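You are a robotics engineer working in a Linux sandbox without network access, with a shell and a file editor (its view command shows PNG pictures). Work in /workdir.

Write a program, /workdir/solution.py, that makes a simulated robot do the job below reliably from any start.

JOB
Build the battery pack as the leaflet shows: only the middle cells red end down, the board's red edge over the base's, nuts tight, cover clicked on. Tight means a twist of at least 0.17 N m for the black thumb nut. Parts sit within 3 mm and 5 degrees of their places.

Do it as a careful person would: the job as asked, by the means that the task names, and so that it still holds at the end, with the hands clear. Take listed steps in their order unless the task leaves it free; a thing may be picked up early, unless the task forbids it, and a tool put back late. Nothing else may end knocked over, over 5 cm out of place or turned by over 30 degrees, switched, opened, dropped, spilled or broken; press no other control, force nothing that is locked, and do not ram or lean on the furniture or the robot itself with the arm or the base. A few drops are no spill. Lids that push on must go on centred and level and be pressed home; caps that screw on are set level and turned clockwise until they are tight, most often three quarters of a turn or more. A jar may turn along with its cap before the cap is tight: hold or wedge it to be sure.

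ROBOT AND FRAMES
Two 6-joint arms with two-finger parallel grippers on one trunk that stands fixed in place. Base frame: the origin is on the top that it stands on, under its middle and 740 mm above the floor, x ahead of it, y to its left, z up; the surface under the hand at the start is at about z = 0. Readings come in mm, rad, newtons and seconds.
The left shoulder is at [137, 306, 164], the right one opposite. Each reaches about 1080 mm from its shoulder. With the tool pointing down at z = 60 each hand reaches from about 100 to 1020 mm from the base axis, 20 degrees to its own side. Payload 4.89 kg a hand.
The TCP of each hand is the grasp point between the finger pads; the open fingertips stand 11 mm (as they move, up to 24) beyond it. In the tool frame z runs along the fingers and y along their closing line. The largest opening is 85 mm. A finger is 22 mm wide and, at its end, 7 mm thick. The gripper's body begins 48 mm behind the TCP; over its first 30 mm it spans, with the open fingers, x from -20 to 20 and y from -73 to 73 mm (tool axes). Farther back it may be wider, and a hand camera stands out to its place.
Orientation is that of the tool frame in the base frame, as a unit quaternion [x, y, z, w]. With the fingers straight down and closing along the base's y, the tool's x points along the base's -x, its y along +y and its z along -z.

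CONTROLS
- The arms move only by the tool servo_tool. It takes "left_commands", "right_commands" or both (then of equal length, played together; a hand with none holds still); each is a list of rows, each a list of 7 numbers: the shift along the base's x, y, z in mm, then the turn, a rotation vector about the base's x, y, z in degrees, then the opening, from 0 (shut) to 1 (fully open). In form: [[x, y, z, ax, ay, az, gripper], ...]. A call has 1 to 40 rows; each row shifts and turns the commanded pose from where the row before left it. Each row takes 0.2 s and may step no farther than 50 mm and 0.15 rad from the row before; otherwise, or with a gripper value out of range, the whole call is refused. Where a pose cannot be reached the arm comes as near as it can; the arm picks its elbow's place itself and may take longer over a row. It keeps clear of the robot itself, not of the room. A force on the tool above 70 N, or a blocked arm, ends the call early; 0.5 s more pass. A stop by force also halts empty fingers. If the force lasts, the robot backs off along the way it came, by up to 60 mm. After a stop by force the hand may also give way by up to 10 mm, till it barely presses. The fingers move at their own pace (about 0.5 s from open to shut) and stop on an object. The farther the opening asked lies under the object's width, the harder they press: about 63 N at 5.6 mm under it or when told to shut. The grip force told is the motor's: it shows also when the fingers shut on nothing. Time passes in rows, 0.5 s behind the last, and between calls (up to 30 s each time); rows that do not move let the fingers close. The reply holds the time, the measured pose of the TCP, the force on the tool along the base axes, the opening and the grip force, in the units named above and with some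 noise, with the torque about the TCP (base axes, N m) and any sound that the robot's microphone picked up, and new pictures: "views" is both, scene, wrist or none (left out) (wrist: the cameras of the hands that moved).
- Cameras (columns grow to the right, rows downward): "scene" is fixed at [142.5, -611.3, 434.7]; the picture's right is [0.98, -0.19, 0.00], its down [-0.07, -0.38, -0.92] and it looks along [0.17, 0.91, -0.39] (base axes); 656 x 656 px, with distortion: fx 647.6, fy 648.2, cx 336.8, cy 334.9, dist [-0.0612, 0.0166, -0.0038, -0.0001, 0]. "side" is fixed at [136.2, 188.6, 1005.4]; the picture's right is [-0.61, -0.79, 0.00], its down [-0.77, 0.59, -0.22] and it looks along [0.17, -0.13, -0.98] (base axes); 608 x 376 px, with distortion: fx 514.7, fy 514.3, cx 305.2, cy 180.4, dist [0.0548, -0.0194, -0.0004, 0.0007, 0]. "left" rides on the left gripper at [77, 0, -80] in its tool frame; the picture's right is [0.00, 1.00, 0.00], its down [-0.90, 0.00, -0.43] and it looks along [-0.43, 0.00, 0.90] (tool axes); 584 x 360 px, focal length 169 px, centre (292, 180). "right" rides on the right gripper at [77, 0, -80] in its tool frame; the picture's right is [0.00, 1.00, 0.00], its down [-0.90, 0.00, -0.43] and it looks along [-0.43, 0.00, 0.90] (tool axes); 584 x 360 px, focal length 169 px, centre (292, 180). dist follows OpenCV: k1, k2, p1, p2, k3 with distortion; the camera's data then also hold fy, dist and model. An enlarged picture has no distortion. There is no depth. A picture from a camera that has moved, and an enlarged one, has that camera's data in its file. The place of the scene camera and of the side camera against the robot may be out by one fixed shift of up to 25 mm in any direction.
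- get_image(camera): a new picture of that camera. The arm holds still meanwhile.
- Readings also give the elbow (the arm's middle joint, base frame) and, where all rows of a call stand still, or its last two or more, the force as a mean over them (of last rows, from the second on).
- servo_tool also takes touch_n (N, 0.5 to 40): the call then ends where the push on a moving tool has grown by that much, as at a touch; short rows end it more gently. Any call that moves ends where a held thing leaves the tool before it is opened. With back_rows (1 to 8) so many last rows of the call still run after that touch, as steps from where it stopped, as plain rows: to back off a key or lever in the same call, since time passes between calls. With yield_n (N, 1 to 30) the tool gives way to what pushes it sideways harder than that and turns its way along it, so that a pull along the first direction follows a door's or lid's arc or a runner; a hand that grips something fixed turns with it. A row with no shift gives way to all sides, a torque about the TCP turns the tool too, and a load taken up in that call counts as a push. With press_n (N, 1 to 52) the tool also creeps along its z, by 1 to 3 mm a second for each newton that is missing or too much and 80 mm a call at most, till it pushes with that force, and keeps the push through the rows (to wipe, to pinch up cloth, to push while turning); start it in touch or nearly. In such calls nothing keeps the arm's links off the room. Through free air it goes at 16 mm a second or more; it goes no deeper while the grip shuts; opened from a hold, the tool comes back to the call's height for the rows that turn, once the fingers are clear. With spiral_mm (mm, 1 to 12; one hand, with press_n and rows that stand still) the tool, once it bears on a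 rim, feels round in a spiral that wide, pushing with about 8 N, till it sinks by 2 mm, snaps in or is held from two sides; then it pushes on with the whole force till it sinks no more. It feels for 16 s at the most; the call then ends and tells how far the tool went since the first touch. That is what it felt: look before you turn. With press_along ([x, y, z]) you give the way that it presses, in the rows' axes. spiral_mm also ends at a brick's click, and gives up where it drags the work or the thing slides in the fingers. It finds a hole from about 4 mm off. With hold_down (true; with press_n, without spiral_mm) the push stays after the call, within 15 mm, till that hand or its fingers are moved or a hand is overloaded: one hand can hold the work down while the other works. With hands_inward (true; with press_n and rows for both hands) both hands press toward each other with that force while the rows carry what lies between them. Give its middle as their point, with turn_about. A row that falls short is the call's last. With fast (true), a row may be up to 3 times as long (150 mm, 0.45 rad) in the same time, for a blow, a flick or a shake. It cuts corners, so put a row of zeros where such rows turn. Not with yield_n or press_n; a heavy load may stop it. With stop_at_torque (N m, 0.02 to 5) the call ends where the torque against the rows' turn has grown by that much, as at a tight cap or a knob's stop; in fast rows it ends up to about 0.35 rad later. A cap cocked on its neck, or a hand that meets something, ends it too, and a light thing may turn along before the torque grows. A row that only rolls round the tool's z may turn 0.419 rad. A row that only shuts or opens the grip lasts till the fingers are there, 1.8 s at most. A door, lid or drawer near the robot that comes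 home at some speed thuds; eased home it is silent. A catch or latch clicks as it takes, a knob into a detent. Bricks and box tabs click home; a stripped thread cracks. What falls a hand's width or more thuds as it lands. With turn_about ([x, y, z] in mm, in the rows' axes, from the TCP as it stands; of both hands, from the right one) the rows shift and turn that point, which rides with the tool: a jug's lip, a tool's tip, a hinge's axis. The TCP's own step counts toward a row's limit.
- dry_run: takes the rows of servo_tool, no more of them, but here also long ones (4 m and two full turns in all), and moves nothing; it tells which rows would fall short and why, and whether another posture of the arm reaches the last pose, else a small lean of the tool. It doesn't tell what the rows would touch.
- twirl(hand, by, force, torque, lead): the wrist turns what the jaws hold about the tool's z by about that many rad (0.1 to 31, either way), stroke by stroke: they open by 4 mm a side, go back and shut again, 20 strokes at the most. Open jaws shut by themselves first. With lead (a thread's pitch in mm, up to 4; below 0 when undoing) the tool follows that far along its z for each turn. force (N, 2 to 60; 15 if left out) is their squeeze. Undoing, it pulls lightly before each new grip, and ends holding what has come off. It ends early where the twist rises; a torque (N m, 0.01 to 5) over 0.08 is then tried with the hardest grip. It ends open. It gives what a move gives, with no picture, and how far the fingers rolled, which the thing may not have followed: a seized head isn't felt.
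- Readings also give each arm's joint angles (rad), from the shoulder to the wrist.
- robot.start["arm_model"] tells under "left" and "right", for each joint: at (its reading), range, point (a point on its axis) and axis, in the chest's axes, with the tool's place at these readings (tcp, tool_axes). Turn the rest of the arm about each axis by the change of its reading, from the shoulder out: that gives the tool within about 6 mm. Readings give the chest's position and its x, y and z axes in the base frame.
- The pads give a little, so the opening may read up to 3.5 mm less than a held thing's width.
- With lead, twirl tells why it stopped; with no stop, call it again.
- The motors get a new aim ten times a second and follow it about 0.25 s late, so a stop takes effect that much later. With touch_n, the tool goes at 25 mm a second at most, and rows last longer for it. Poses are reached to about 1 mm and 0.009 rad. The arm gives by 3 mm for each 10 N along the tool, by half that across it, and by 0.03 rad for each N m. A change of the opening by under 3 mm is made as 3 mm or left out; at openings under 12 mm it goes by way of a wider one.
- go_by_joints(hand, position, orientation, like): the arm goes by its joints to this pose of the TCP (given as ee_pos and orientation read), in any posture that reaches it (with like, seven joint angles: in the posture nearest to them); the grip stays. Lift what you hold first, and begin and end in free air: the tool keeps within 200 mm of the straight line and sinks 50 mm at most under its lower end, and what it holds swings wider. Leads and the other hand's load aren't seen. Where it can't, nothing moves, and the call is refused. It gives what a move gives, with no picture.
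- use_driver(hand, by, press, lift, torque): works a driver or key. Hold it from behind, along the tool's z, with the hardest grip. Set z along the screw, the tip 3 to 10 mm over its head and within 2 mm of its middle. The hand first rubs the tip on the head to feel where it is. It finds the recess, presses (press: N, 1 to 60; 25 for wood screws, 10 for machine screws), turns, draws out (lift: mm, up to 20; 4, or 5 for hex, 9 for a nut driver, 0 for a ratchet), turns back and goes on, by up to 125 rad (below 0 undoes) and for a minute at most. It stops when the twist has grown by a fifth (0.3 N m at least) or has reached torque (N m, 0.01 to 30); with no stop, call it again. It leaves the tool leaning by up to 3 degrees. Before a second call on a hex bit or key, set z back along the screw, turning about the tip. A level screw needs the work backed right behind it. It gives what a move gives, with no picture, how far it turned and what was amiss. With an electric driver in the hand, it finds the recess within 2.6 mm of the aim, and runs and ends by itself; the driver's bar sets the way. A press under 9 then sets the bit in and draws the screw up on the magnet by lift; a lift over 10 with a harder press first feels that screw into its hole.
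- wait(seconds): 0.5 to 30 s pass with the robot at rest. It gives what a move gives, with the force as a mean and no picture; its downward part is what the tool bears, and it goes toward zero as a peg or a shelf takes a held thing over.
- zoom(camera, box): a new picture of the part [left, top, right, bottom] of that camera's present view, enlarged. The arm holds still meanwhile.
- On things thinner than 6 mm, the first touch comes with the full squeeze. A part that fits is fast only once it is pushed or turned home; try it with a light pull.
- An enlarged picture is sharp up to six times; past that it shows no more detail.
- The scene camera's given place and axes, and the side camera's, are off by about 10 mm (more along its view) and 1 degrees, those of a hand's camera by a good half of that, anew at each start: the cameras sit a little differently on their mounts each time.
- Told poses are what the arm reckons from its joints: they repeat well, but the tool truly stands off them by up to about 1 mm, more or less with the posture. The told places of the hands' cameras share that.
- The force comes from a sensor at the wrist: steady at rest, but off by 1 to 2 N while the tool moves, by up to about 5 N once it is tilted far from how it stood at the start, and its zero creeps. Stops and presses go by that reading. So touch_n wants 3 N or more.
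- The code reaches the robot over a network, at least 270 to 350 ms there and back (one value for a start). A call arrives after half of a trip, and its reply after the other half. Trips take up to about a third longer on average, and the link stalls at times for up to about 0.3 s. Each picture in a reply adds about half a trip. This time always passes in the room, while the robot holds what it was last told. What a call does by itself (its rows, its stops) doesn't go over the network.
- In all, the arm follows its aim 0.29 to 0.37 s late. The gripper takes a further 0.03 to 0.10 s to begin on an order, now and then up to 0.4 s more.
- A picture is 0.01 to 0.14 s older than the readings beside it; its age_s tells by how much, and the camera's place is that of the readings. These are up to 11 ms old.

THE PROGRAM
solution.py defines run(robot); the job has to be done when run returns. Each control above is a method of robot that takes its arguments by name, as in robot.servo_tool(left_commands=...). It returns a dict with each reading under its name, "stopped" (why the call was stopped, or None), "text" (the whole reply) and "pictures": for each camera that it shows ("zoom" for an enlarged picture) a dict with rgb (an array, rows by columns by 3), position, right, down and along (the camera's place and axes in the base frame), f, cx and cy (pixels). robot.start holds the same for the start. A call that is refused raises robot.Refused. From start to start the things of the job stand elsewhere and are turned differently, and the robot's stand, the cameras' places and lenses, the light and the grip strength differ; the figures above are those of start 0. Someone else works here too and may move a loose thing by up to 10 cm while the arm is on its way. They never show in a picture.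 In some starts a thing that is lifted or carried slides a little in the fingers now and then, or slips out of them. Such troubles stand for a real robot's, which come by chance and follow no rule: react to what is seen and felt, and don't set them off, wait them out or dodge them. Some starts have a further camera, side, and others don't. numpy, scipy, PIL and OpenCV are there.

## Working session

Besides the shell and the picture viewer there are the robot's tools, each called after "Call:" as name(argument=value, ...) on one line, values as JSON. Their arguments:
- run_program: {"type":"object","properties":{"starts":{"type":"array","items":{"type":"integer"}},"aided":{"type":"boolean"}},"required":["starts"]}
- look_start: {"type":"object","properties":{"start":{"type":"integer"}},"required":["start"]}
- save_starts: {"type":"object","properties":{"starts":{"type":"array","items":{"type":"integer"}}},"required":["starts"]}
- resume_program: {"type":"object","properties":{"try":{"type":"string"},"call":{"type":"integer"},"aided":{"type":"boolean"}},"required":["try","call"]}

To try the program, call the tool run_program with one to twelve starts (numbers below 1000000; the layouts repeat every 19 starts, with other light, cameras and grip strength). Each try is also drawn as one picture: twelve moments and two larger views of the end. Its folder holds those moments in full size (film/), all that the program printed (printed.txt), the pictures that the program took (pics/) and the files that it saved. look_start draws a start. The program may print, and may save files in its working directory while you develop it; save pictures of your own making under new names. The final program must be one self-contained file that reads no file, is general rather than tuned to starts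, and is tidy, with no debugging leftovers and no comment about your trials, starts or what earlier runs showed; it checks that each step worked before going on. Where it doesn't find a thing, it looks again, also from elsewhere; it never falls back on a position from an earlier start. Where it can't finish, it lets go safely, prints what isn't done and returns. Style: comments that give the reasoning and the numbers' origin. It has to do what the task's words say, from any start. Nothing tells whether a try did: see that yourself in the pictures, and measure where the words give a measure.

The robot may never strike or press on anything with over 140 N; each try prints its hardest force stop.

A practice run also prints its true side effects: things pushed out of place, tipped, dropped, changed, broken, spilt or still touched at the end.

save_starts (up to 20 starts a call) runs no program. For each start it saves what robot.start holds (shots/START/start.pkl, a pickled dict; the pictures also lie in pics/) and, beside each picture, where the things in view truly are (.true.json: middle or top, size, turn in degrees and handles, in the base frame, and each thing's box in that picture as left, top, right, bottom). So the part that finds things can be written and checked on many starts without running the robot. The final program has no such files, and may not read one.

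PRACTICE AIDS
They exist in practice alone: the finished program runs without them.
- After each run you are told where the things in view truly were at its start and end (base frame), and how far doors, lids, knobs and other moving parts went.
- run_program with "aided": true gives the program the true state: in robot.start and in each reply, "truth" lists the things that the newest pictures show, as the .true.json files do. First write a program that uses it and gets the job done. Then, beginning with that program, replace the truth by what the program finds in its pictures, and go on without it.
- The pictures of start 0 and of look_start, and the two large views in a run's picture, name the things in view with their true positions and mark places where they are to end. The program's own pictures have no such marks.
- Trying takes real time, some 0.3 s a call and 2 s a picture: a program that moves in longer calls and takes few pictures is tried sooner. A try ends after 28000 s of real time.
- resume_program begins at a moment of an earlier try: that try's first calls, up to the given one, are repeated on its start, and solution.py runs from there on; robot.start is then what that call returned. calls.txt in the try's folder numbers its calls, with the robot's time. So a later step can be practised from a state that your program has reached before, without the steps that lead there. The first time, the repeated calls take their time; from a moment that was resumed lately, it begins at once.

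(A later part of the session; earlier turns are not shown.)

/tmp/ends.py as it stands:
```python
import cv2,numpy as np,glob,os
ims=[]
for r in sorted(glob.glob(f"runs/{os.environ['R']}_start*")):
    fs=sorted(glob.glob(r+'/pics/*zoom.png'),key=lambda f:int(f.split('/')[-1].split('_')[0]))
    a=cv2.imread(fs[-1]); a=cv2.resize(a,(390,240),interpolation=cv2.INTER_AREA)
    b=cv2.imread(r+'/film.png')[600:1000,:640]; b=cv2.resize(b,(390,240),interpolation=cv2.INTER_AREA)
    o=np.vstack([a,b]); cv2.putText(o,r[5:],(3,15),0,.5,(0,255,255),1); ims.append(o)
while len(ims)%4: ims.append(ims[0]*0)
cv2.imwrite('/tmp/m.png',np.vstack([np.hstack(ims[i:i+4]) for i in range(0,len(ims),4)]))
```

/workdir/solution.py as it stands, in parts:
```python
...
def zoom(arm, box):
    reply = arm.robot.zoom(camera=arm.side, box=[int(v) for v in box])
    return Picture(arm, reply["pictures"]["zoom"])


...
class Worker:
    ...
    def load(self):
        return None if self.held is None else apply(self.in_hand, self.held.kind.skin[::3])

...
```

Call:
run_program(starts=[400,401,402,403,404,405,406,407])

```text
start 400: the program ran to its end; ended at 1808 s after 1097 calls; force stops 0; side effects: none; picture: runs/066_start400/film.png
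truly, at the start (base frame, mm): battery pack base middle [219.0, 76.0, 44.0], turned 6.0 degrees; cell holder middle [170.0, 257.0, 9.0], turned -45.0 degrees; cell holder middle [318.0, 299.0, 9.0], turned 110.0 degrees; teal cell middle [277.0, -103.0, 38.0], turned 95.0 degrees; teal cell middle [274.0, -61.0, 38.0], turned 165.0 degrees; teal cell middle [197.0, -175.0, 32.0], turned -78.0 degrees; teal cell middle [319.0, -57.0, 38.0], turned -55.0 degrees; teal cell middle [326.0, -141.0, 38.0], turned 15.0 degrees; teal cell middle [323.0, -99.0, 38.0], turned 85.0 degrees; blue spacer middle [325.0, 103.0, 15.0], turned 171.0 degrees; blue spacer middle [183.0, -129.0, 15.0], turned -26.0 degrees; green contact board middle [430.0, -98.0, 16.0], turned 147.0 degrees; black thumb nut middle [347.0, 161.0, 8.0], turned 119.0 degrees; black thumb nut middle [406.0, 97.0, 8.0], turned 79.0 degrees; yellow blade fuse middle [478.0, 69.0, 3.0], turned -32.0 degrees; purple balance module middle [457.0, 132.0, 7.0], turned -67.0 degrees
truly, at the end (base frame, mm): battery pack base middle [238.0, 115.0, 44.0], turned 2.0 degrees; cell holder middle [237.0, 115.0, 23.0], turned 3.0 degrees; cell holder middle [238.0, 115.0, 70.0], turned -178.0 degrees; teal cell middle [262.0, 99.0, 46.0], turned 88.0 degrees; teal cell middle [238.0, 98.0, 46.0], turned 111.0 degrees; teal cell middle [214.0, 96.0, 46.0], turned -77.0 degrees; teal cell middle [212.0, 131.0, 46.0], turned -22.0 degrees; teal cell middle [236.0, 132.0, 46.0], turned 49.0 degrees; teal cell middle [261.0, 133.0, 46.0], turned 93.0 degrees; blue spacer middle [285.0, 117.0, 46.0], turned 179.0 degrees; blue spacer middle [191.0, 113.0, 46.0], turned -21.0 degrees; green contact board middle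 [238.0, 115.0, 86.0], turned 2.0 degrees; black thumb nut middle [285.0, 117.0, 89.0], turned 12.0 degrees; black thumb nut middle [191.0, 113.0, 89.0], turned 1.0 degrees; yellow blade fuse middle [254.0, 115.0, 95.0], turned 2.0 degrees; purple balance module middle [222.0, 114.0, 96.0], turned -178.0 degrees
Trouble: the right arm did not get through: stopped in row 6 (right hand): the held thing left the tool; the commanded pose is now the measured one.
Trouble: the nut has slipped out.
The pack is built.

start 401: the program ran to its end; ended at 1824 s after 1015 calls; force stops 0; side effects: none; picture: runs/066_start401/film.png
truly, at the start (base frame, mm): battery pack base middle [149.0, 152.0, 44.0], turned 85.0 degrees; cell holder middle [193.0, 298.0, 9.0], turned 179.0 degrees; cell holder middle [321.0, 293.0, 9.0], turned -102.0 degrees; teal cell middle [280.0, -116.0, 38.0], turned 89.0 degrees; teal cell middle [280.0, -74.0, 38.0], turned 159.0 degrees; teal cell middle [91.0, -113.0, 32.0], turned 41.0 degrees; teal cell middle [326.0, -75.0, 38.0], turned -61.0 degrees; teal cell middle [325.0, -159.0, 38.0], turned 9.0 degrees; teal cell middle [326.0, -117.0, 38.0], turned 79.0 degrees; blue spacer middle [280.0, 102.0, 15.0], turned 3.0 degrees; blue spacer middle [191.0, 30.0, 15.0], turned 12.0 degrees; green contact board middle [433.0, -106.0, 21.0], turned -92.0 degrees; black thumb nut middle [320.0, 170.0, 8.0], turned -49.0 degrees; black thumb nut middle [318.0, 80.0, 8.0], turned -168.0 degrees; yellow blade fuse middle [174.0, -80.0, 3.0], turned -103.0 degrees; purple balance module middle [241.0, 85.0, 7.0], turned 94.0 degrees
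truly, at the end (base frame, mm): battery pack base middle [149.0, 154.0, 44.0], turned 83.0 degrees; cell holder middle [150.0, 154.0, 70.0], turned -96.0 degrees; cell holder middle [150.0, 154.0, 23.0], turned -97.0 degrees; teal cell middle [135.0, 179.0, 46.0], turned 102.0 degrees; teal cell middle [133.0, 156.0, 46.0], turned 146.0 degrees; teal cell middle [169.0, 176.0, 46.0], turned 35.0 degrees; teal cell middle [164.0, 128.0, 46.0], turned -59.0 degrees; teal cell middle [167.0, 152.0, 46.0], turned -33.0 degrees; teal cell middle [130.0, 132.0, 46.0], turned 91.0 degrees; blue spacer middle [144.0, 107.0, 46.0], turned -7.0 degrees; blue spacer middle [155.0, 201.0, 46.0], turned 58.0 degrees; green contact board middle [150.0, 153.0, 86.0], turned 83.0 degrees; black thumb nut middle [155.0, 200.0, 89.0], turned -94.0 degrees; black thumb nut middle [144.0, 107.0, 89.0], turned 104.0 degrees; yellow blade fuse middle [152.0, 169.0, 95.0], turned -97.0 degrees; purple balance module middle [148.0, 138.0, 96.0], turned -97.0 degrees
Trouble: the spacer is not where it was.
Trouble: the module does not snap home.
Trouble: the module does not snap home.
Trouble: the module does not snap home.
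The pack is built.

start 402: the program ran to its end; ended at 2057 s after 1127 calls; force stops 0; side effects: none; picture: runs/066_start402/film.png
truly, at the start (base frame, mm): battery pack base middle [216.0, 13.0, 44.0], turned -179.0 degrees; cell holder middle [118.0, 262.0, 9.0], turned 157.0 degrees; cell holder middle [288.0, 156.0, 9.0], turned -94.0 degrees; teal cell middle [204.0, -138.0, 38.0], turned 102.0 degrees; teal cell middle [196.0, -97.0, 38.0], turned 172.0 degrees; teal cell middle [19.0, -187.0, 32.0], turned -48.0 degrees; teal cell middle [241.0, -88.0, 38.0], turned -48.0 degrees; teal cell middle [258.0, -170.0, 38.0], turned 22.0 degrees; teal cell middle [249.0, -129.0, 38.0], turned 92.0 degrees; blue spacer middle [182.0, 114.0, 15.0], turned -176.0 degrees; blue spacer middle [207.0, 187.0, 15.0], turned 153.0 degrees; green contact board middle [403.0, -172.0, 17.0], turned 0.0 degrees; black thumb nut middle [425.0, 104.0, 8.0], turned 100.0 degrees; black thumb nut middle [316.0, 62.0, 8.0], turned 164.0 degrees; yellow blade fuse middle [318.0, -238.0, 3.0], turned -116.0 degrees; purple balance module middle [108.0, -127.0, 7.0], turned -3.0 degrees
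truly, at the end (base frame, mm): battery pack base middle [215.0, 15.0, 44.0], turned -178.0 degrees; cell holder middle [216.0, 16.0, 23.0], turned -178.0 degrees; cell holder middle [216.0, 16.0, 70.0], turned -178.0 degrees; teal cell middle [240.0, -1.0, 46.0], turned 136.0 degrees; teal cell middle [217.0, -2.0, 46.0], turned 178.0 degrees; teal cell middle [239.0, 34.0, 46.0], turned -47.0 degrees; teal cell middle [193.0, -2.0, 46.0], turned -55.0 degrees; teal cell middle [215.0, 33.0, 46.0], turned 50.0 degrees; teal cell middle [191.0, 32.0, 46.0], turned 113.0 degrees; blue spacer middle [262.0, 17.0, 46.0], turned -177.0 degrees; blue spacer middle [169.0, 14.0, 46.0], turned 153.0 degrees; green contact board middle [216.0, 16.0, 86.0], turned -178.0 degrees; black thumb nut middle [168.0, 14.0, 89.0], turned 76.0 degrees; black thumb nut middle [262.0, 17.0, 89.0], turned 92.0 degrees; yellow blade fuse middle [200.0, 16.0, 95.0], turned 2.0 degrees; purple balance module middle [232.0, 17.0, 96.0], turned 2.0 degrees
The pack is built.

start 403: the program ran to its end; ended at 1885 s after 1102 calls; force stops 0; side effects: none; picture: runs/066_start403/film.png
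truly, at the start (base frame, mm): battery pack base middle [291.0, 74.0, 44.0], turned -87.0 degrees; cell holder middle [122.0, 90.0, 9.0], turned 96.0 degrees; cell holder middle [283.0, 260.0, 9.0], turned 80.0 degrees; teal cell middle [281.0, -92.0, 38.0], turned 93.0 degrees; teal cell middle [279.0, -50.0, 38.0], turned 163.0 degrees; teal cell middle [196.0, -230.0, 32.0], turned 163.0 degrees; teal cell middle [325.0, -47.0, 38.0], turned -57.0 degrees; teal cell middle [329.0, -131.0, 38.0], turned 13.0 degrees; teal cell middle [327.0, -89.0, 38.0], turned 83.0 degrees; blue spacer middle [220.0, 55.0, 15.0], turned 84.0 degrees; blue spacer middle [199.0, -89.0, 15.0], turned 175.0 degrees; green contact board middle [413.0, -133.0, 21.0], turned -104.0 degrees; black thumb nut middle [385.0, 80.0, 8.0], turned 109.0 degrees; black thumb nut middle [493.0, 54.0, 8.0], turned -33.0 degrees; yellow blade fuse middle [434.0, 123.0, 3.0], turned -39.0 degrees; purple balance module middle [63.0, -86.0, 7.0], turned -93.0 degrees
truly, at the end (base frame, mm): battery pack base middle [294.0, 70.0, 44.0], turned -92.0 degrees; cell holder middle [293.0, 70.0, 70.0], turned 88.0 degrees; cell holder middle [293.0, 71.0, 23.0], turned 88.0 degrees; teal cell middle [312.0, 94.0, 46.0], turned 95.0 degrees; teal cell middle [276.0, 71.0, 46.0], turned 138.0 degrees; teal cell middle [277.0, 95.0, 46.0], turned 157.0 degrees; teal cell middle [310.0, 45.0, 46.0], turned -57.0 degrees; teal cell middle [311.0, 70.0, 46.0], turned -1.0 degrees; teal cell middle [275.0, 47.0, 46.0], turned 79.0 degrees; blue spacer middle [292.0, 23.0, 46.0], turned 145.0 degrees; blue spacer middle [296.0, 117.0, 46.0], turned 160.0 degrees; green contact board middle [293.0, 70.0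, 86.0], turned -92.0 degrees; black thumb nut middle [292.0, 23.0, 89.0], turned 104.0 degrees; black thumb nut middle [295.0, 117.0, 89.0], turned -118.0 degrees; yellow blade fuse middle [293.0, 54.0, 95.0], turned -92.0 degrees; purple balance module middle [294.0, 86.0, 96.0], turned 88.0 degrees
The pack is built.

start 404: the program ran to its end; ended at 1855 s after 1072 calls; force stops 0; side effects: none; picture: runs/066_start404/film.png
truly, at the start (base frame, mm): battery pack base middle [173.0, 218.0, 44.0], turned 46.0 degrees; cell holder middle [233.0, 414.0, 9.0], turned 65.0 degrees; cell holder middle [363.0, 395.0, 9.0], turned -90.0 degrees; teal cell middle [270.0, 50.0, 38.0], turned 90.0 degrees; teal cell middle [270.0, 92.0, 38.0], turned 160.0 degrees; teal cell middle [188.0, 36.0, 32.0], turned 144.0 degrees; teal cell middle [316.0, 92.0, 38.0], turned -60.0 degrees; teal cell middle [316.0, 8.0, 38.0], turned 10.0 degrees; teal cell middle [316.0, 50.0, 38.0], turned 80.0 degrees; blue spacer middle [308.0, 378.0, 15.0], turned 87.0 degrees; blue spacer middle [363.0, -48.0, 15.0], turned 160.0 degrees; green contact board middle [406.0, 67.0, 21.0], turned -78.0 degrees; black thumb nut middle [307.0, 154.0, 8.0], turned -77.0 degrees; black thumb nut middle [368.0, 243.0, 8.0], turned 67.0 degrees; yellow blade fuse middle [492.0, 133.0, 3.0], turned 17.0 degrees; purple balance module middle [132.0, 89.0, 7.0], turned 80.0 degrees
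truly, at the end (base frame, mm): battery pack base middle [200.0, 250.0, 44.0], turned 45.0 degrees; cell holder middle [200.0, 250.0, 23.0], turned 44.0 degrees; cell holder middle [201.0, 250.0, 70.0], turned -136.0 degrees; teal cell middle [195.0, 220.0, 46.0], turned 96.0 degrees; teal cell middle [213.0, 237.0, 46.0], turned 116.0 degrees; teal cell middle [205.0, 279.0, 46.0], turned -48.0 degrees; teal cell middle [188.0, 262.0, 46.0], turned -3.0 degrees; teal cell middle [230.0, 254.0, 46.0], turned 86.0 degrees; blue spacer middle [168.0, 217.0, 46.0], turned 125.0 degrees; blue spacer middle [234.0, 283.0, 46.0], turned 74.0 degrees; green contact board middle [201.0, 250.0, 86.0], turned 44.0 degrees; black thumb nut middle [234.0, 283.0, 89.0], turned -139.0 degrees; black thumb nut middle [167.0, 216.0, 89.0], turned 22.0 degrees; yellow blade fuse middle [212.0, 261.0, 95.0], turned -136.0 degrees; orange pack cover middle [200.0, 250.0, 73.0], turned -135.0 degrees; cell block middle [293.0, 50.0, 12.0], turned -90.0 degrees
The pack is built.

start 405: the program ran to its end; ended at 2176 s after 1393 calls; force stops 0; side effects: none; picture: runs/066_start405/film.png
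truly, at the start (base frame, mm): battery pack base middle [225.0, 55.0, 44.0], turned 2.0 degrees; cell holder middle [248.0, 303.0, 9.0], turned -105.0 degrees; cell holder middle [340.0, 172.0, 9.0], turned -92.0 degrees; teal cell middle [270.0, -100.0, 38.0], turned 90.0 degrees; teal cell middle [270.0, -58.0, 38.0], turned 160.0 degrees; teal cell middle [84.0, -60.0, 32.0], turned -10.0 degrees; teal cell middle [316.0, -58.0, 38.0], turned -60.0 degrees; teal cell middle [316.0, -142.0, 38.0], turned 10.0 degrees; teal cell middle [316.0, -100.0, 38.0], turned 80.0 degrees; blue spacer middle [153.0, 139.0, 15.0], turned -36.0 degrees; blue spacer middle [328.0, 263.0, 15.0], turned 90.0 degrees; green contact board middle [472.0, -135.0, 7.0], turned -88.0 degrees; black thumb nut middle [424.0, 81.0, 8.0], turned -130.0 degrees; black thumb nut middle [480.0, 96.0, 8.0], turned -99.0 degrees; yellow blade fuse middle [365.0, -36.0, 3.0], turned 4.0 degrees; purple balance module middle [471.0, 144.0, 7.0], turned 146.0 degrees
truly, at the end (base frame, mm): battery pack base middle [261.0, 63.0, 44.0], turned -23.0 degrees; cell holder middle [260.0, 63.0, 70.0], turned -24.0 degrees; cell holder middle [260.0, 63.0, 23.0], turned -24.0 degrees; teal cell middle [231.0, 57.0, 46.0], turned 83.0 degrees; teal cell middle [267.0, 79.0, 46.0], turned 170.0 degrees; teal cell middle [289.0, 69.0, 46.0], turned -11.0 degrees; teal cell middle [246.0, 89.0, 46.0], turned -86.0 degrees; teal cell middle [253.0, 47.0, 46.0], turned 26.0 degrees; teal cell middle [275.0, 37.0, 46.0], turned 81.0 degrees; blue spacer middle [218.0, 82.0, 46.0], turned -43.0 degrees; blue spacer middle [304.0, 44.0, 46.0], turned 90.0 degrees; green contact board middle [260.0,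 63.0, 86.0], turned -24.0 degrees; black thumb nut middle [218.0, 82.0, 89.0], turned 143.0 degrees; black thumb nut middle [304.0, 44.0, 89.0], turned -156.0 degrees; yellow blade fuse middle [275.0, 56.0, 95.0], turned -24.0 degrees; purple balance module middle [246.0, 69.0, 96.0], turned 156.0 degrees
Trouble: the right arm did not get through: stopped in row 4 (right hand): the held thing left the tool; the commanded pose is now the measured one.
Trouble: the base has slipped out.
Trouble: the right arm did not get through: stopped in row 5 (right hand): the held thing left the tool; the commanded pose is now the measured one.
Trouble: the holder has slipped out.
Trouble: the holder has slipped out.
Trouble: the right arm did not get through: stopped in row 9 (right hand): the held thing left the tool; the commanded pose is now the measured one.
The pack is built.

start 406: the program ran to its end; ended at 1924 s after 1133 calls; force stops 0; side effects: none; picture: runs/066_start406/film.png
truly, at the start (base frame, mm): battery pack base middle [141.0, 26.0, 44.0], turned -141.0 degrees; cell holder middle [189.0, 277.0, 9.0], turned 175.0 degrees; cell holder middle [277.0, 168.0, 9.0], turned 90.0 degrees; teal cell middle [234.0, -178.0, 38.0], turned 94.0 degrees; teal cell middle [231.0, -136.0, 38.0], turned 164.0 degrees; teal cell middle [237.0, -220.0, 38.0], turned -126.0 degrees; teal cell middle [261.0, -45.0, 32.0], turned 98.0 degrees; teal cell middle [283.0, -216.0, 38.0], turned 14.0 degrees; teal cell middle [280.0, -175.0, 38.0], turned 84.0 degrees; blue spacer middle [123.0, -106.0, 15.0], turned -23.0 degrees; blue spacer middle [268.0, -8.0, 15.0], turned 149.0 degrees; green contact board middle [419.0, -91.0, 14.0],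 turned 105.0 degrees; black thumb nut middle [339.0, 84.0, 8.0], turned 93.0 degrees; black thumb nut middle [400.0, 97.0, 8.0], turned 175.0 degrees; yellow blade fuse middle [409.0, -265.0, 3.0], turned -101.0 degrees; purple balance module middle [167.0, -214.0, 7.0], turned 88.0 degrees
truly, at the end (base frame, mm): battery pack base middle [180.0, 26.0, 44.0], turned -141.0 degrees; cell holder middle [179.0, 26.0, 70.0], turned -141.0 degrees; cell holder middle [180.0, 26.0, 23.0], turned 39.0 degrees; teal cell middle [209.0, 27.0, 46.0], turned 115.0 degrees; teal cell middle [191.0, 12.0, 46.0], turned 156.0 degrees; teal cell middle [172.0, -3.0, 46.0], turned -135.0 degrees; teal cell middle [150.0, 24.0, 46.0], turned 110.0 degrees; teal cell middle [169.0, 39.0, 46.0], turned 0.0 degrees; teal cell middle [187.0, 55.0, 46.0], turned 87.0 degrees; blue spacer middle [216.0, 56.0, 46.0], turned 140.0 degrees; green contact board middle [179.0, 26.0, 86.0], turned -142.0 degrees; black thumb nut middle [216.0, 55.0, 89.0], turned 33.0 degrees; black thumb nut middle [143.0, -3.0, 89.0], turned 94.0 degrees; yellow blade fuse middle [167.0, 16.0, 95.0], turned 38.0 degrees; orange pack cover middle [180.0, 26.0, 73.0], turned -142.0 degrees; fuse block middle [372.0, -16.0, 7.0], turned -100.0 degrees
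Trouble: the holder is not where it was.
The pack is built.

start 407: the program ran to its end; ended at 1974 s after 1166 calls; force stops 0; side effects: none; picture: runs/066_start407/film.png
truly, at the start (base frame, mm): battery pack base middle [205.0, 2.0, 44.0], turned -177.0 degrees; cell holder middle [291.0, 170.0, 9.0], turned -90.0 degrees; cell holder middle [378.0, 113.0, 9.0], turned 98.0 degrees; teal cell middle [270.0, -200.0, 38.0], turned 90.0 degrees; teal cell middle [270.0, -158.0, 38.0], turned 160.0 degrees; teal cell middle [265.0, -290.0, 32.0], turned 160.0 degrees; teal cell middle [334.0, -26.0, 32.0], turned 180.0 degrees; teal cell middle [316.0, -242.0, 38.0], turned 10.0 degrees; teal cell middle [316.0, -200.0, 38.0], turned 80.0 degrees; blue spacer middle [121.0, 139.0, 15.0], turned -143.0 degrees; blue spacer middle [306.0, 52.0, 15.0], turned -99.0 degrees; green contact board middle [426.0, -186.0, 17.0], turned 10.0 degrees; black thumb nut middle [433.0, 15.0, 8.0], turned -111.0 degrees; black thumb nut middle [376.0, -26.0, 8.0], turned 91.0 degrees; yellow blade fuse middle [478.0, -316.0, 3.0], turned 92.0 degrees; purple balance module middle [118.0, -72.0, 7.0], turned 65.0 degrees
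truly, at the end (base frame, mm): battery pack base middle [248.0, 4.0, 44.0], turned 159.0 degrees; cell holder middle [249.0, 4.0, 23.0], turned -21.0 degrees; cell holder middle [248.0, 4.0, 70.0], turned 159.0 degrees; teal cell middle [233.0, 29.0, 46.0], turned 79.0 degrees; teal cell middle [242.0, -12.0, 46.0], turned 174.0 degrees; teal cell middle [265.0, -21.0, 46.0], turned -159.0 degrees; teal cell middle [220.0, -4.0, 46.0], turned 164.0 degrees; teal cell middle [255.0, 20.0, 46.0], turned 41.0 degrees; teal cell middle [277.0, 12.0, 46.0], turned 81.0 degrees; blue spacer middle [204.0, 21.0, 46.0], turned -134.0 degrees; blue spacer middle [292.0, -13.0, 46.0], turned -127.0 degrees; green contact board middle [248.0, 5.0, 86.0], turned 159.0 degrees; black thumb nut middle [292.0, -13.0, 89.0], turned -173.0 degrees; black thumb nut middle [204.0, 21.0, 89.0], turned 15.0 degrees; yellow blade fuse middle [234.0, 11.0, 95.0], turned -21.0 degrees; purple balance module middle [263.0, -1.0, 96.0], turned -21.0 degrees
The pack is built.
```

```bash
cd /workdir; R=066 python - < /tmp/ends.py
```

```text
(no output)
```

View /tmp/m.png

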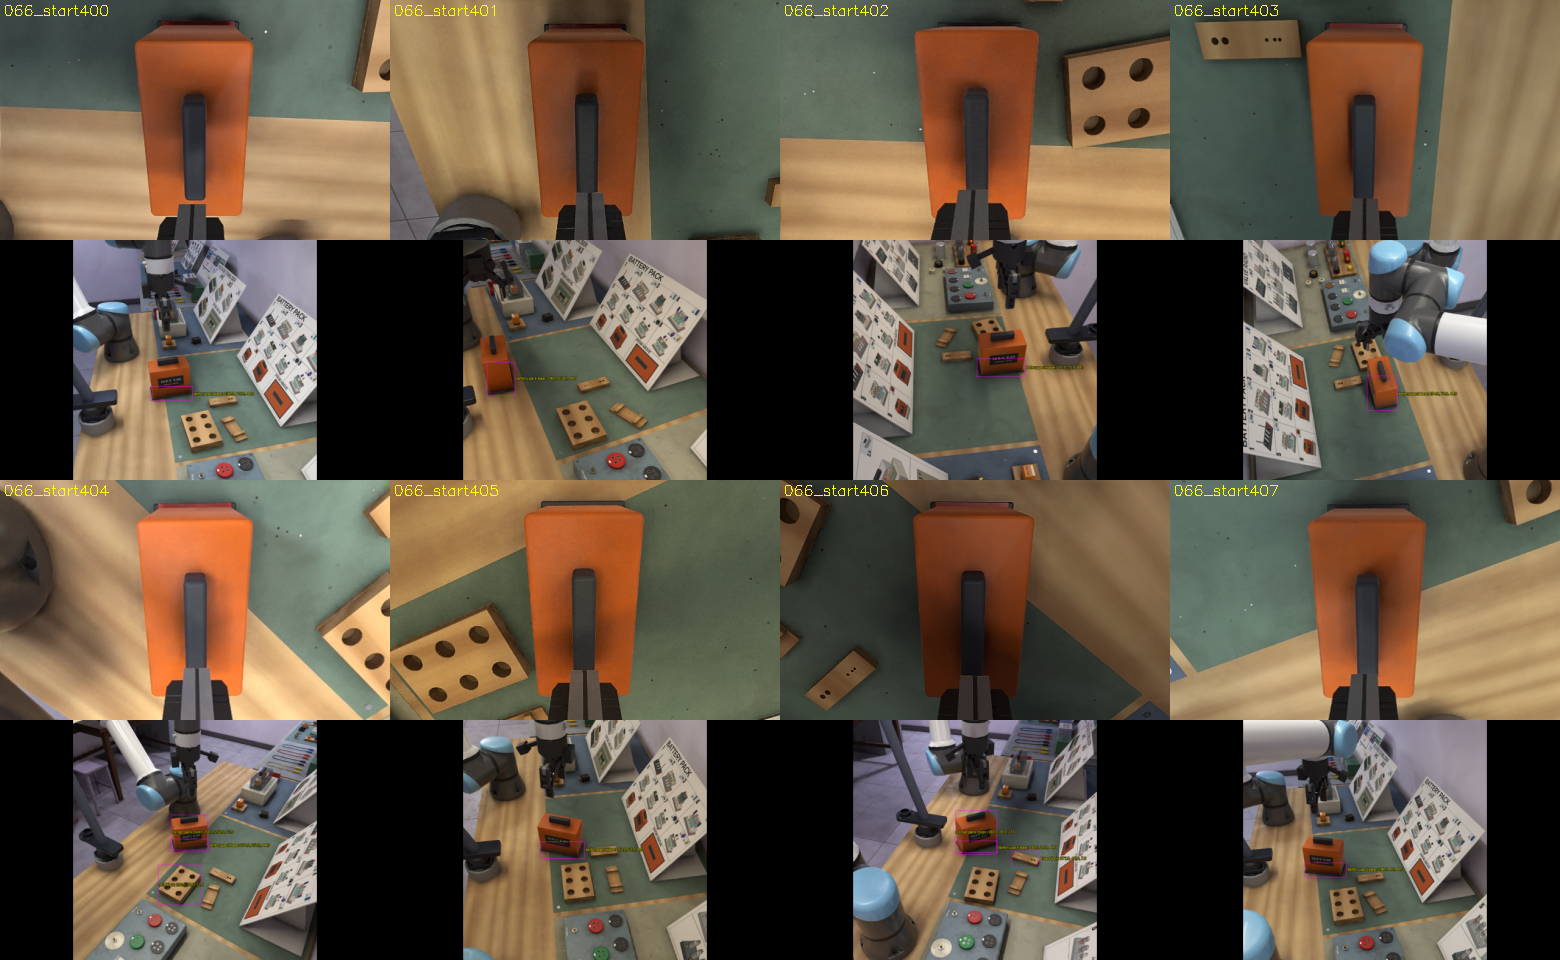

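Call:
run_program(starts=[408,409,410,411,412,413,414,415])

```text
start 408: the program ran to its end; ended at 2166 s after 1270 calls; force stops 0; side effects: none; picture: runs/067_start408/film.png
truly, at the start (base frame, mm): battery pack base middle [216.0, 135.0, 44.0], turned 102.0 degrees; cell holder middle [54.0, 175.0, 9.0], turned 33.0 degrees; cell holder middle [262.0, 313.0, 9.0], turned 75.0 degrees; teal cell middle [293.0, -102.0, 38.0], turned 88.0 degrees; teal cell middle [295.0, -60.0, 38.0], turned 158.0 degrees; teal cell middle [171.0, -190.0, 32.0], turned -11.0 degrees; teal cell middle [341.0, -61.0, 38.0], turned -62.0 degrees; teal cell middle [337.0, -145.0, 38.0], turned 8.0 degrees; teal cell middle [339.0, -103.0, 38.0], turned 78.0 degrees; blue spacer middle [369.0, -206.0, 15.0], turned -177.0 degrees; blue spacer middle [200.0, -37.0, 15.0], turned -21.0 degrees; green contact board middle [433.0, -97.0, 21.0], turned -101.0 degrees; black thumb nut middle [362.0, 202.0, 8.0], turned -72.0 degrees; black thumb nut middle [347.0, 104.0, 8.0], turned 126.0 degrees; yellow blade fuse middle [233.0, -132.0, 3.0], turned 156.0 degrees; purple balance module middle [149.0, -50.0, 7.0], turned -38.0 degrees
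truly, at the end (base frame, mm): battery pack base middle [219.0, 140.0, 44.0], turned 101.0 degrees; cell holder middle [219.0, 141.0, 70.0], turned 101.0 degrees; cell holder middle [219.0, 140.0, 23.0], turned 101.0 degrees; teal cell middle [241.0, 120.0, 46.0], turned 86.0 degrees; teal cell middle [236.0, 144.0, 46.0], turned 135.0 degrees; teal cell middle [197.0, 161.0, 46.0], turned 2.0 degrees; teal cell middle [207.0, 114.0, 46.0], turned -40.0 degrees; teal cell middle [202.0, 137.0, 46.0], turned -44.0 degrees; teal cell middle [232.0, 167.0, 46.0], turned 83.0 degrees; blue spacer middle [210.0, 186.0, 46.0], turned 167.0 degrees; blue spacer middle [228.0, 95.0, 46.0], turned -29.0 degrees; green contact board middle [219.0, 141.0, 86.0], turned 101.0 degrees; black thumb nut middle [210.0, 186.0, 89.0], turned -130.0 degrees; black thumb nut middle [228.0, 94.0, 89.0], turned 62.0 degrees; yellow blade fuse middle [216.0, 157.0, 95.0], turned -79.0 degrees; purple balance module middle [222.0, 125.0, 96.0], turned -79.0 degrees
Trouble: the holder has slipped out.
Trouble: the right arm did not get through: stopped in row 9 (right hand): the held thing left the tool; the commanded pose is now the measured one.
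Trouble: the right arm did not get through: stopped in row 6 (right hand): the held thing left the tool; the commanded pose is now the measured one.
Trouble: the cell has slipped out.
Trouble: the right arm did not get through: stopped in row 5 (right hand): the held thing left the tool; the commanded pose is now the measured one.
Trouble: the cell has slipped out.
The pack is built.

start 409: the program ran to its end; ended at 1666 s after 935 calls; force stops 0; side effects: none; picture: runs/067_start409/film.png
truly, at the start (base frame, mm): battery pack base middle [233.0, 75.0, 44.0], turned -90.0 degrees; cell holder middle [73.0, 256.0, 9.0], turned -3.0 degrees; cell holder middle [216.0, 230.0, 9.0], turned -59.0 degrees; teal cell middle [181.0, -94.0, 38.0], turned 98.0 degrees; teal cell middle [175.0, -52.0, 38.0], turned 168.0 degrees; teal cell middle [285.0, -141.0, 32.0], turned -173.0 degrees; teal cell middle [256.0, -45.0, 32.0], turned 1.0 degrees; teal cell middle [232.0, -129.0, 38.0], turned 18.0 degrees; teal cell middle [227.0, -87.0, 38.0], turned 88.0 degrees; blue spacer middle [138.0, 122.0, 15.0], turned -173.0 degrees; blue spacer middle [366.0, 80.0, 15.0], turned -61.0 degrees; green contact board middle [423.0, -167.0, 7.0], turned -96.0 degrees; black thumb nut middle [321.0, 138.0, 8.0], turned 16.0 degrees; black thumb nut middle [328.0, 203.0, 8.0], turned 172.0 degrees; yellow blade fuse middle [94.0, 63.0, 3.0], turned -142.0 degrees; purple balance module middle [445.0, -67.0, 7.0], turned -28.0 degrees
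truly, at the end (base frame, mm): battery pack base middle [234.0, 73.0, 44.0], turned -89.0 degrees; cell holder middle [233.0, 74.0, 70.0], turned -90.0 degrees; cell holder middle [233.0, 74.0, 23.0], turned -89.0 degrees; teal cell middle [216.0, 50.0, 46.0], turned 102.0 degrees; teal cell middle [216.0, 73.0, 46.0], turned 133.0 degrees; teal cell middle [250.0, 98.0, 46.0], turned -154.0 degrees; teal cell middle [216.0, 97.0, 46.0], turned 7.0 degrees; teal cell middle [250.0, 74.0, 46.0], turned 10.0 degrees; teal cell middle [251.0, 50.0, 46.0], turned 97.0 degrees; blue spacer middle [234.0, 27.0, 46.0], turned -179.0 degrees; blue spacer middle [233.0, 120.0, 46.0], turned -67.0 degrees; green contact board middle [233.0, 74.0, 86.0], turned -90.0 degrees; black thumb nut middle [233.0, 120.0, 89.0], turned -30.0 degrees; black thumb nut middle [234.0, 26.0, 89.0], turned 148.0 degrees; yellow blade fuse middle [233.0, 58.0, 95.0], turned -90.0 degrees; purple balance module middle [233.0, 90.0, 96.0], turned 90.0 degrees
The pack is built.

start 410: the program ran to its end; ended at 2095 s after 1160 calls; force stops 0; side effects: none; picture: runs/067_start410/film.png
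truly, at the start (base frame, mm): battery pack base middle [234.0, 222.0, 44.0], turned -92.0 degrees; cell holder middle [46.0, 235.0, 9.0], turned 175.0 degrees; cell holder middle [296.0, 422.0, 9.0], turned -74.0 degrees; teal cell middle [220.0, 50.0, 38.0], turned 90.0 degrees; teal cell middle [220.0, 92.0, 38.0], turned 160.0 degrees; teal cell middle [125.0, -8.0, 32.0], turned -147.0 degrees; teal cell middle [397.0, 230.0, 32.0], turned 50.0 degrees; teal cell middle [266.0, 8.0, 38.0], turned 10.0 degrees; teal cell middle [266.0, 50.0, 38.0], turned 80.0 degrees; blue spacer middle [353.0, 229.0, 15.0], turned 5.0 degrees; blue spacer middle [151.0, 210.0, 15.0], turned -94.0 degrees; green contact board middle [378.0, -14.0, 18.0], turned 166.0 degrees; black thumb nut middle [345.0, 279.0, 8.0], turned 151.0 degrees; black thumb nut middle [447.0, 273.0, 8.0], turned -112.0 degrees; yellow blade fuse middle [418.0, 100.0, 3.0], turned 34.0 degrees; purple balance module middle [69.0, 122.0, 7.0], turned 162.0 degrees
truly, at the end (base frame, mm): battery pack base middle [239.0, 226.0, 44.0], turned -97.0 degrees; cell holder middle [239.0, 226.0, 70.0], turned -97.0 degrees; teal cell middle [224.0, 251.0, 46.0], turned 86.0 degrees; teal cell middle [256.0, 224.0, 46.0], turned 160.0 degrees; teal cell middle [254.0, 200.0, 46.0], turned 149.0 degrees; teal cell middle [219.0, 204.0, 46.0], turned 60.0 degrees; teal cell middle [222.0, 227.0, 46.0], turned -19.0 degrees; teal cell middle [259.0, 248.0, 46.0], turned 95.0 degrees; blue spacer middle [244.0, 273.0, 46.0], turned -1.0 degrees; blue spacer middle [234.0, 179.0, 46.0], turned -166.0 degrees; green contact board middle [239.0, 226.0, 86.0], turned -97.0 degrees; black thumb nut middle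 [234.0, 179.0, 89.0], turned 108.0 degrees; black thumb nut middle [245.0, 273.0, 89.0], turned 178.0 degrees; yellow blade fuse middle [237.0, 210.0, 95.0], turned -97.0 degrees; orange pack cover middle [239.0, 226.0, 73.0], turned 83.0 degrees; fuse block middle [348.0, 163.0, 7.0], turned -90.0 degrees
The pack is built.

start 411: the program ran to its end; ended at 1963 s after 1143 calls; force stops 0; side effects: none; picture: runs/067_start411/film.png
truly, at the start (base frame, mm): battery pack base middle [232.0, 101.0, 44.0], turned 89.0 degrees; cell holder middle [71.0, 200.0, 9.0], turned 112.0 degrees; cell holder middle [235.0, 303.0, 9.0], turned -90.0 degrees; teal cell middle [220.0, -50.0, 38.0], turned 90.0 degrees; teal cell middle [220.0, -8.0, 38.0], turned 160.0 degrees; teal cell middle [78.0, -2.0, 32.0], turned -146.0 degrees; teal cell middle [266.0, -8.0, 38.0], turned -60.0 degrees; teal cell middle [266.0, -92.0, 38.0], turned 10.0 degrees; teal cell middle [266.0, -50.0, 38.0], turned 80.0 degrees; blue spacer middle [156.0, 150.0, 15.0], turned -57.0 degrees; blue spacer middle [141.0, 29.0, 15.0], turned 53.0 degrees; green contact board middle [400.0, -4.0, 17.0], turned -1.0 degrees; black thumb nut middle [427.0, 82.0, 8.0], turned 103.0 degrees; black thumb nut middle [311.0, 175.0, 8.0], turned 41.0 degrees; yellow blade fuse middle [330.0, 245.0, 3.0], turned -87.0 degrees; purple balance module middle [371.0, -146.0, 7.0], turned 106.0 degrees
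truly, at the end (base frame, mm): battery pack base middle [231.0, 103.0, 44.0], turned 86.0 degrees; cell holder middle [231.0, 103.0, 70.0], turned 86.0 degrees; cell holder middle [231.0, 103.0, 23.0], turned -94.0 degrees; teal cell middle [247.0, 78.0, 46.0], turned 82.0 degrees; teal cell middle [248.0, 102.0, 46.0], turned 118.0 degrees; teal cell middle [215.0, 128.0, 46.0], turned -153.0 degrees; teal cell middle [212.0, 81.0, 46.0], turned -27.0 degrees; teal cell middle [213.0, 104.0, 46.0], turned -1.0 degrees; teal cell middle [250.0, 126.0, 46.0], turned 85.0 degrees; blue spacer middle [228.0, 56.0, 46.0], turned -86.0 degrees; blue spacer middle [234.0, 150.0, 46.0], turned -6.0 degrees; green contact board middle [231.0, 103.0, 86.0], turned 86.0 degrees; black thumb nut middle [234.0, 150.0, 89.0], turned 82.0 degrees; black thumb nut middle [227.0, 56.0, 89.0], turned -3.0 degrees; yellow blade fuse middle [232.0, 119.0, 95.0], turned -94.0 degrees; purple balance module middle [230.0, 87.0, 96.0], turned -94.0 degrees
The pack is built.

start 412: the program ran to its end; ended at 2014 s after 1146 calls; force stops 0; side effects: none; picture: runs/067_start412/film.png
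truly, at the start (base frame, mm): battery pack base middle [218.0, 52.0, 44.0], turned -3.0 degrees; cell holder middle [175.0, 196.0, 9.0], turned 112.0 degrees; cell holder middle [315.0, 253.0, 9.0], turned -116.0 degrees; teal cell middle [267.0, -183.0, 38.0], turned 83.0 degrees; teal cell middle [272.0, -141.0, 38.0], turned 153.0 degrees; teal cell middle [125.0, -89.0, 32.0], turned 151.0 degrees; teal cell middle [361.0, -86.0, 32.0], turned -78.0 degrees; teal cell middle [307.0, -230.0, 38.0], turned 3.0 degrees; teal cell middle [313.0, -189.0, 38.0], turned 73.0 degrees; blue spacer middle [251.0, -90.0, 15.0], turned -166.0 degrees; blue spacer middle [288.0, -59.0, 15.0], turned -81.0 degrees; green contact board middle [451.0, -189.0, 17.0], turned -149.0 degrees; black thumb nut middle [444.0, 107.0, 8.0], turned 85.0 degrees; black thumb nut middle [425.0, 16.0, 8.0], turned -158.0 degrees; yellow blade fuse middle [414.0, -89.0, 3.0], turned 146.0 degrees; purple balance module middle [314.0, 139.0, 7.0], turned -117.0 degrees
truly, at the end (base frame, mm): battery pack base middle [215.0, 64.0, 44.0], turned 10.0 degrees; cell holder middle [215.0, 64.0, 23.0], turned -170.0 degrees; cell holder middle [215.0, 63.0, 70.0], turned -170.0 degrees; teal cell middle [188.0, 77.0, 46.0], turned 59.0 degrees; teal cell middle [218.0, 46.0, 46.0], turned -156.0 degrees; teal cell middle [241.0, 51.0, 46.0], turned 169.0 degrees; teal cell middle [194.0, 42.0, 46.0], turned -59.0 degrees; teal cell middle [211.0, 81.0, 46.0], turned -16.0 degrees; teal cell middle [235.0, 85.0, 46.0], turned 99.0 degrees; blue spacer middle [261.0, 71.0, 46.0], turned -107.0 degrees; blue spacer middle [168.0, 55.0, 46.0], turned -72.0 degrees; green contact board middle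 [216.0, 64.0, 86.0], turned 10.0 degrees; black thumb nut middle [261.0, 72.0, 89.0], turned 26.0 degrees; black thumb nut middle [169.0, 55.0, 89.0], turned -166.0 degrees; yellow blade fuse middle [231.0, 66.0, 95.0], turned 10.0 degrees; purple balance module middle [200.0, 61.0, 96.0], turned -170.0 degrees
Trouble: the cover is not where it was.
The pack is built.

start 413: the program ran to its end; ended at 1636 s after 976 calls; force stops 0; side effects: none; picture: runs/067_start413/film.png
truly, at the start (base frame, mm): battery pack base middle [246.0, -31.0, 44.0], turned -178.0 degrees; cell holder middle [143.0, 89.0, 9.0], turned -53.0 degrees; cell holder middle [290.0, 121.0, 9.0], turned -138.0 degrees; teal cell middle [266.0, -209.0, 38.0], turned 102.0 degrees; teal cell middle [258.0, -168.0, 38.0], turned 172.0 degrees; teal cell middle [133.0, -185.0, 32.0], turned 91.0 degrees; teal cell middle [303.0, -158.0, 38.0], turned -48.0 degrees; teal cell middle [320.0, -240.0, 38.0], turned 22.0 degrees; teal cell middle [311.0, -199.0, 38.0], turned 92.0 degrees; blue spacer middle [178.0, -190.0, 15.0], turned 104.0 degrees; blue spacer middle [348.0, -10.0, 15.0], turned 38.0 degrees; green contact board middle [405.0, -231.0, 21.0], turned -80.0 degrees; black thumb nut middle [404.0, 291.0, 8.0], turned -169.0 degrees; black thumb nut middle [390.0, 136.0, 8.0], turned -119.0 degrees; yellow blade fuse middle [484.0, -171.0, 3.0], turned -73.0 degrees; purple balance module middle [151.0, -311.0, 7.0], turned -163.0 degrees
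truly, at the end (base frame, mm): battery pack base middle [242.0, -32.0, 44.0], turned -179.0 degrees; cell holder middle [242.0, -31.0, 23.0], turned 1.0 degrees; cell holder middle [242.0, -31.0, 70.0], turned -180.0 degrees; teal cell middle [266.0, -48.0, 46.0], turned 108.0 degrees; teal cell middle [242.0, -14.0, 46.0], turned 127.0 degrees; teal cell middle [266.0, -14.0, 46.0], turned 86.0 degrees; teal cell middle [218.0, -49.0, 46.0], turned -47.0 degrees; teal cell middle [242.0, -49.0, 46.0], turned 61.0 degrees; teal cell middle [218.0, -14.0, 46.0], turned 118.0 degrees; blue spacer middle [289.0, -31.0, 46.0], turned 116.0 degrees; blue spacer middle [195.0, -32.0, 46.0], turned 45.0 degrees; green contact board middle [242.0, -31.0, 86.0], turned -179.0 degrees; black thumb nut middle [289.0, -31.0, 89.0], turned 135.0 degrees; black thumb nut middle [195.0, -32.0, 89.0], turned -177.0 degrees; yellow blade fuse middle [226.0, -31.0, 95.0], turned 1.0 degrees; orange pack cover middle [242.0, -32.0, 73.0], turned 0.0 degrees
The pack is built.

start 414: the program ran to its end; ended at 2070 s after 1160 calls; force stops 0; side effects: none; picture: runs/067_start414/film.png
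truly, at the start (base frame, mm): battery pack base middle [182.0, 118.0, 44.0], turned -145.0 degrees; cell holder middle [177.0, 284.0, 9.0], turned -29.0 degrees; cell holder middle [328.0, 166.0, 9.0], turned -113.0 degrees; teal cell middle [280.0, -97.0, 38.0], turned 102.0 degrees; teal cell middle [271.0, -56.0, 38.0], turned 172.0 degrees; teal cell middle [111.0, -61.0, 32.0], turned -149.0 degrees; teal cell middle [316.0, -46.0, 38.0], turned -48.0 degrees; teal cell middle [334.0, -128.0, 38.0], turned 22.0 degrees; teal cell middle [325.0, -87.0, 38.0], turned 92.0 degrees; blue spacer middle [406.0, 132.0, 15.0], turned 113.0 degrees; blue spacer middle [215.0, -182.0, 15.0], turned -100.0 degrees; green contact board middle [430.0, -153.0, 20.0], turned 75.0 degrees; black thumb nut middle [450.0, 153.0, 8.0], turned -126.0 degrees; black thumb nut middle [426.0, 69.0, 8.0], turned 71.0 degrees; yellow blade fuse middle [162.0, -28.0, 3.0], turned -19.0 degrees; purple balance module middle [327.0, -199.0, 7.0], turned 101.0 degrees
truly, at the end (base frame, mm): battery pack base middle [181.0, 120.0, 44.0], turned -147.0 degrees; cell holder middle [181.0, 120.0, 23.0], turned 34.0 degrees; cell holder middle [180.0, 120.0, 70.0], turned -147.0 degrees; teal cell middle [210.0, 118.0, 46.0], turned 64.0 degrees; teal cell middle [190.0, 105.0, 46.0], turned -177.0 degrees; teal cell middle [191.0, 148.0, 46.0], turned -146.0 degrees; teal cell middle [170.0, 92.0, 46.0], turned -50.0 degrees; teal cell middle [171.0, 134.0, 46.0], turned 2.0 degrees; teal cell middle [151.0, 121.0, 46.0], turned 69.0 degrees; blue spacer middle [220.0, 145.0, 46.0], turned 117.0 degrees; blue spacer middle [142.0, 94.0, 46.0], turned -122.0 degrees; green contact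 board middle [180.0, 120.0, 86.0], turned -147.0 degrees; black thumb nut middle [142.0, 94.0, 89.0], turned -176.0 degrees; black thumb nut middle [220.0, 146.0, 89.0], turned -13.0 degrees; yellow blade fuse middle [167.0, 111.0, 95.0], turned 33.0 degrees; purple balance module middle [193.0, 129.0, 96.0], turned 33.0 degrees
Trouble: the holder has slipped out.
Trouble: the spacer is not where it was.
Trouble: the holder has slipped out.
Trouble: the right arm did not get through: stopped in row 5 (right hand): the held thing left the tool; the commanded pose is now the measured one.
Trouble: the module does not snap home.
Trouble: the module does not snap home.
The pack is built.

start 415: the program ran to its end; ended at 1720 s after 980 calls; force stops 0; side effects: none; picture: runs/067_start415/film.png
truly, at the start (base frame, mm): battery pack base middle [267.0, 67.0, 44.0], turned -92.0 degrees; cell holder middle [257.0, 257.0, 9.0], turned 126.0 degrees; cell holder middle [363.0, 245.0, 9.0], turned -90.0 degrees; teal cell middle [294.0, -112.0, 38.0], turned 73.0 degrees; teal cell middle [306.0, -72.0, 38.0], turned 143.0 degrees; teal cell middle [192.0, -102.0, 32.0], turned -65.0 degrees; teal cell middle [350.0, -86.0, 38.0], turned -77.0 degrees; teal cell middle [326.0, -166.0, 38.0], turned -7.0 degrees; teal cell middle [338.0, -126.0, 38.0], turned 63.0 degrees; blue spacer middle [161.0, 22.0, 15.0], turned 108.0 degrees; blue spacer middle [382.0, 62.0, 15.0], turned 17.0 degrees; green contact board middle [479.0, -140.0, 7.0], turned 78.0 degrees; black thumb nut middle [422.0, 128.0, 8.0], turned 41.0 degrees; black thumb nut middle [490.0, 128.0, 8.0], turned -46.0 degrees; yellow blade fuse middle [470.0, 68.0, 3.0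], turned 124.0 degrees; purple balance module middle [160.0, 102.0, 7.0], turned 101.0 degrees
truly, at the end (base frame, mm): battery pack base middle [267.0, 65.0, 44.0], turned -91.0 degrees; cell holder middle [267.0, 65.0, 23.0], turned 89.0 degrees; cell holder middle [267.0, 65.0, 70.0], turned -91.0 degrees; teal cell middle [250.0, 42.0, 46.0], turned 79.0 degrees; teal cell middle [250.0, 65.0, 46.0], turned 123.0 degrees; teal cell middle [250.0, 89.0, 46.0], turned -57.0 degrees; teal cell middle [284.0, 41.0, 46.0], turned -85.0 degrees; teal cell middle [285.0, 65.0, 46.0], turned -11.0 degrees; teal cell middle [285.0, 89.0, 46.0], turned 116.0 degrees; blue spacer middle [268.0, 112.0, 46.0], turned 113.0 degrees; blue spacer middle [266.0, 18.0, 46.0], turned 10.0 degrees; green contact board middle [267.0, 65.0, 86.0], turned -91.0 degrees; black thumb nut middle [268.0, 112.0, 89.0], turned -47.0 degrees; black thumb nut middle [267.0, 18.0, 89.0], turned -80.0 degrees; yellow blade fuse middle [267.0, 49.0, 95.0], turned 89.0 degrees; purple balance module middle [267.0, 81.0, 96.0], turned 89.0 degrees
The pack is built.
```

```bash
cd /workdir
cmp solution.py /tmp/final_066.py && cmp solution.py runs/067_start415/solution.py && cmp solution.py runs/066_start400/solution.py && echo same
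R=067 python - < /tmp/ends.py
cat > /tmp/pol.py <<'EOF'
import cv2,numpy as np,glob,json
ims=[]
for r in sorted(glob.glob('runs/06[67]_start*')):
    fs=sorted(glob.glob(r+'/pics/*zoom.png'),key=lambda f:int(f.split('/')[-1].split('_')[0]))
    best=None
    for f in fs:
        if json.load(open(f[:-4]+'.json'))['f']<300: continue
        a=cv2.imread(f); h=cv2.cvtColor(a,cv2.COLOR_BGR2HSV)
        red=np.uint8(((h[...,0]<6)|(h[...,0]>170))&(h[...,1]>120)&(h[...,2]>50))
        cs,hi=cv2.findContours(red,cv2.RETR_CCOMP,cv2.CHAIN_APPROX_SIMPLE)
        rings=0 if hi is None else len({x[3] for c,x in zip(cs,hi[0]) if x[3]>=0 and cv2.contourArea(c)>120})
        if rings>=3 and (best is None or min(rings,4)>=best[0]): best=(min(rings,4),a)
    a=cv2.resize(best[1],(340,210),interpolation=cv2.INTER_AREA) if best else np.zeros((210,340,3),np.uint8)
    cv2.putText(a,r[-3:],(3,14),0,.5,(0,255,255),1); ims.append(a)
cv2.imwrite('/tmp/pol.png',np.vstack([np.hstack(ims[i:i+4]) for i in range(0,16,4)]))
EOF
python - < /tmp/pol.py
```

```text
same
```

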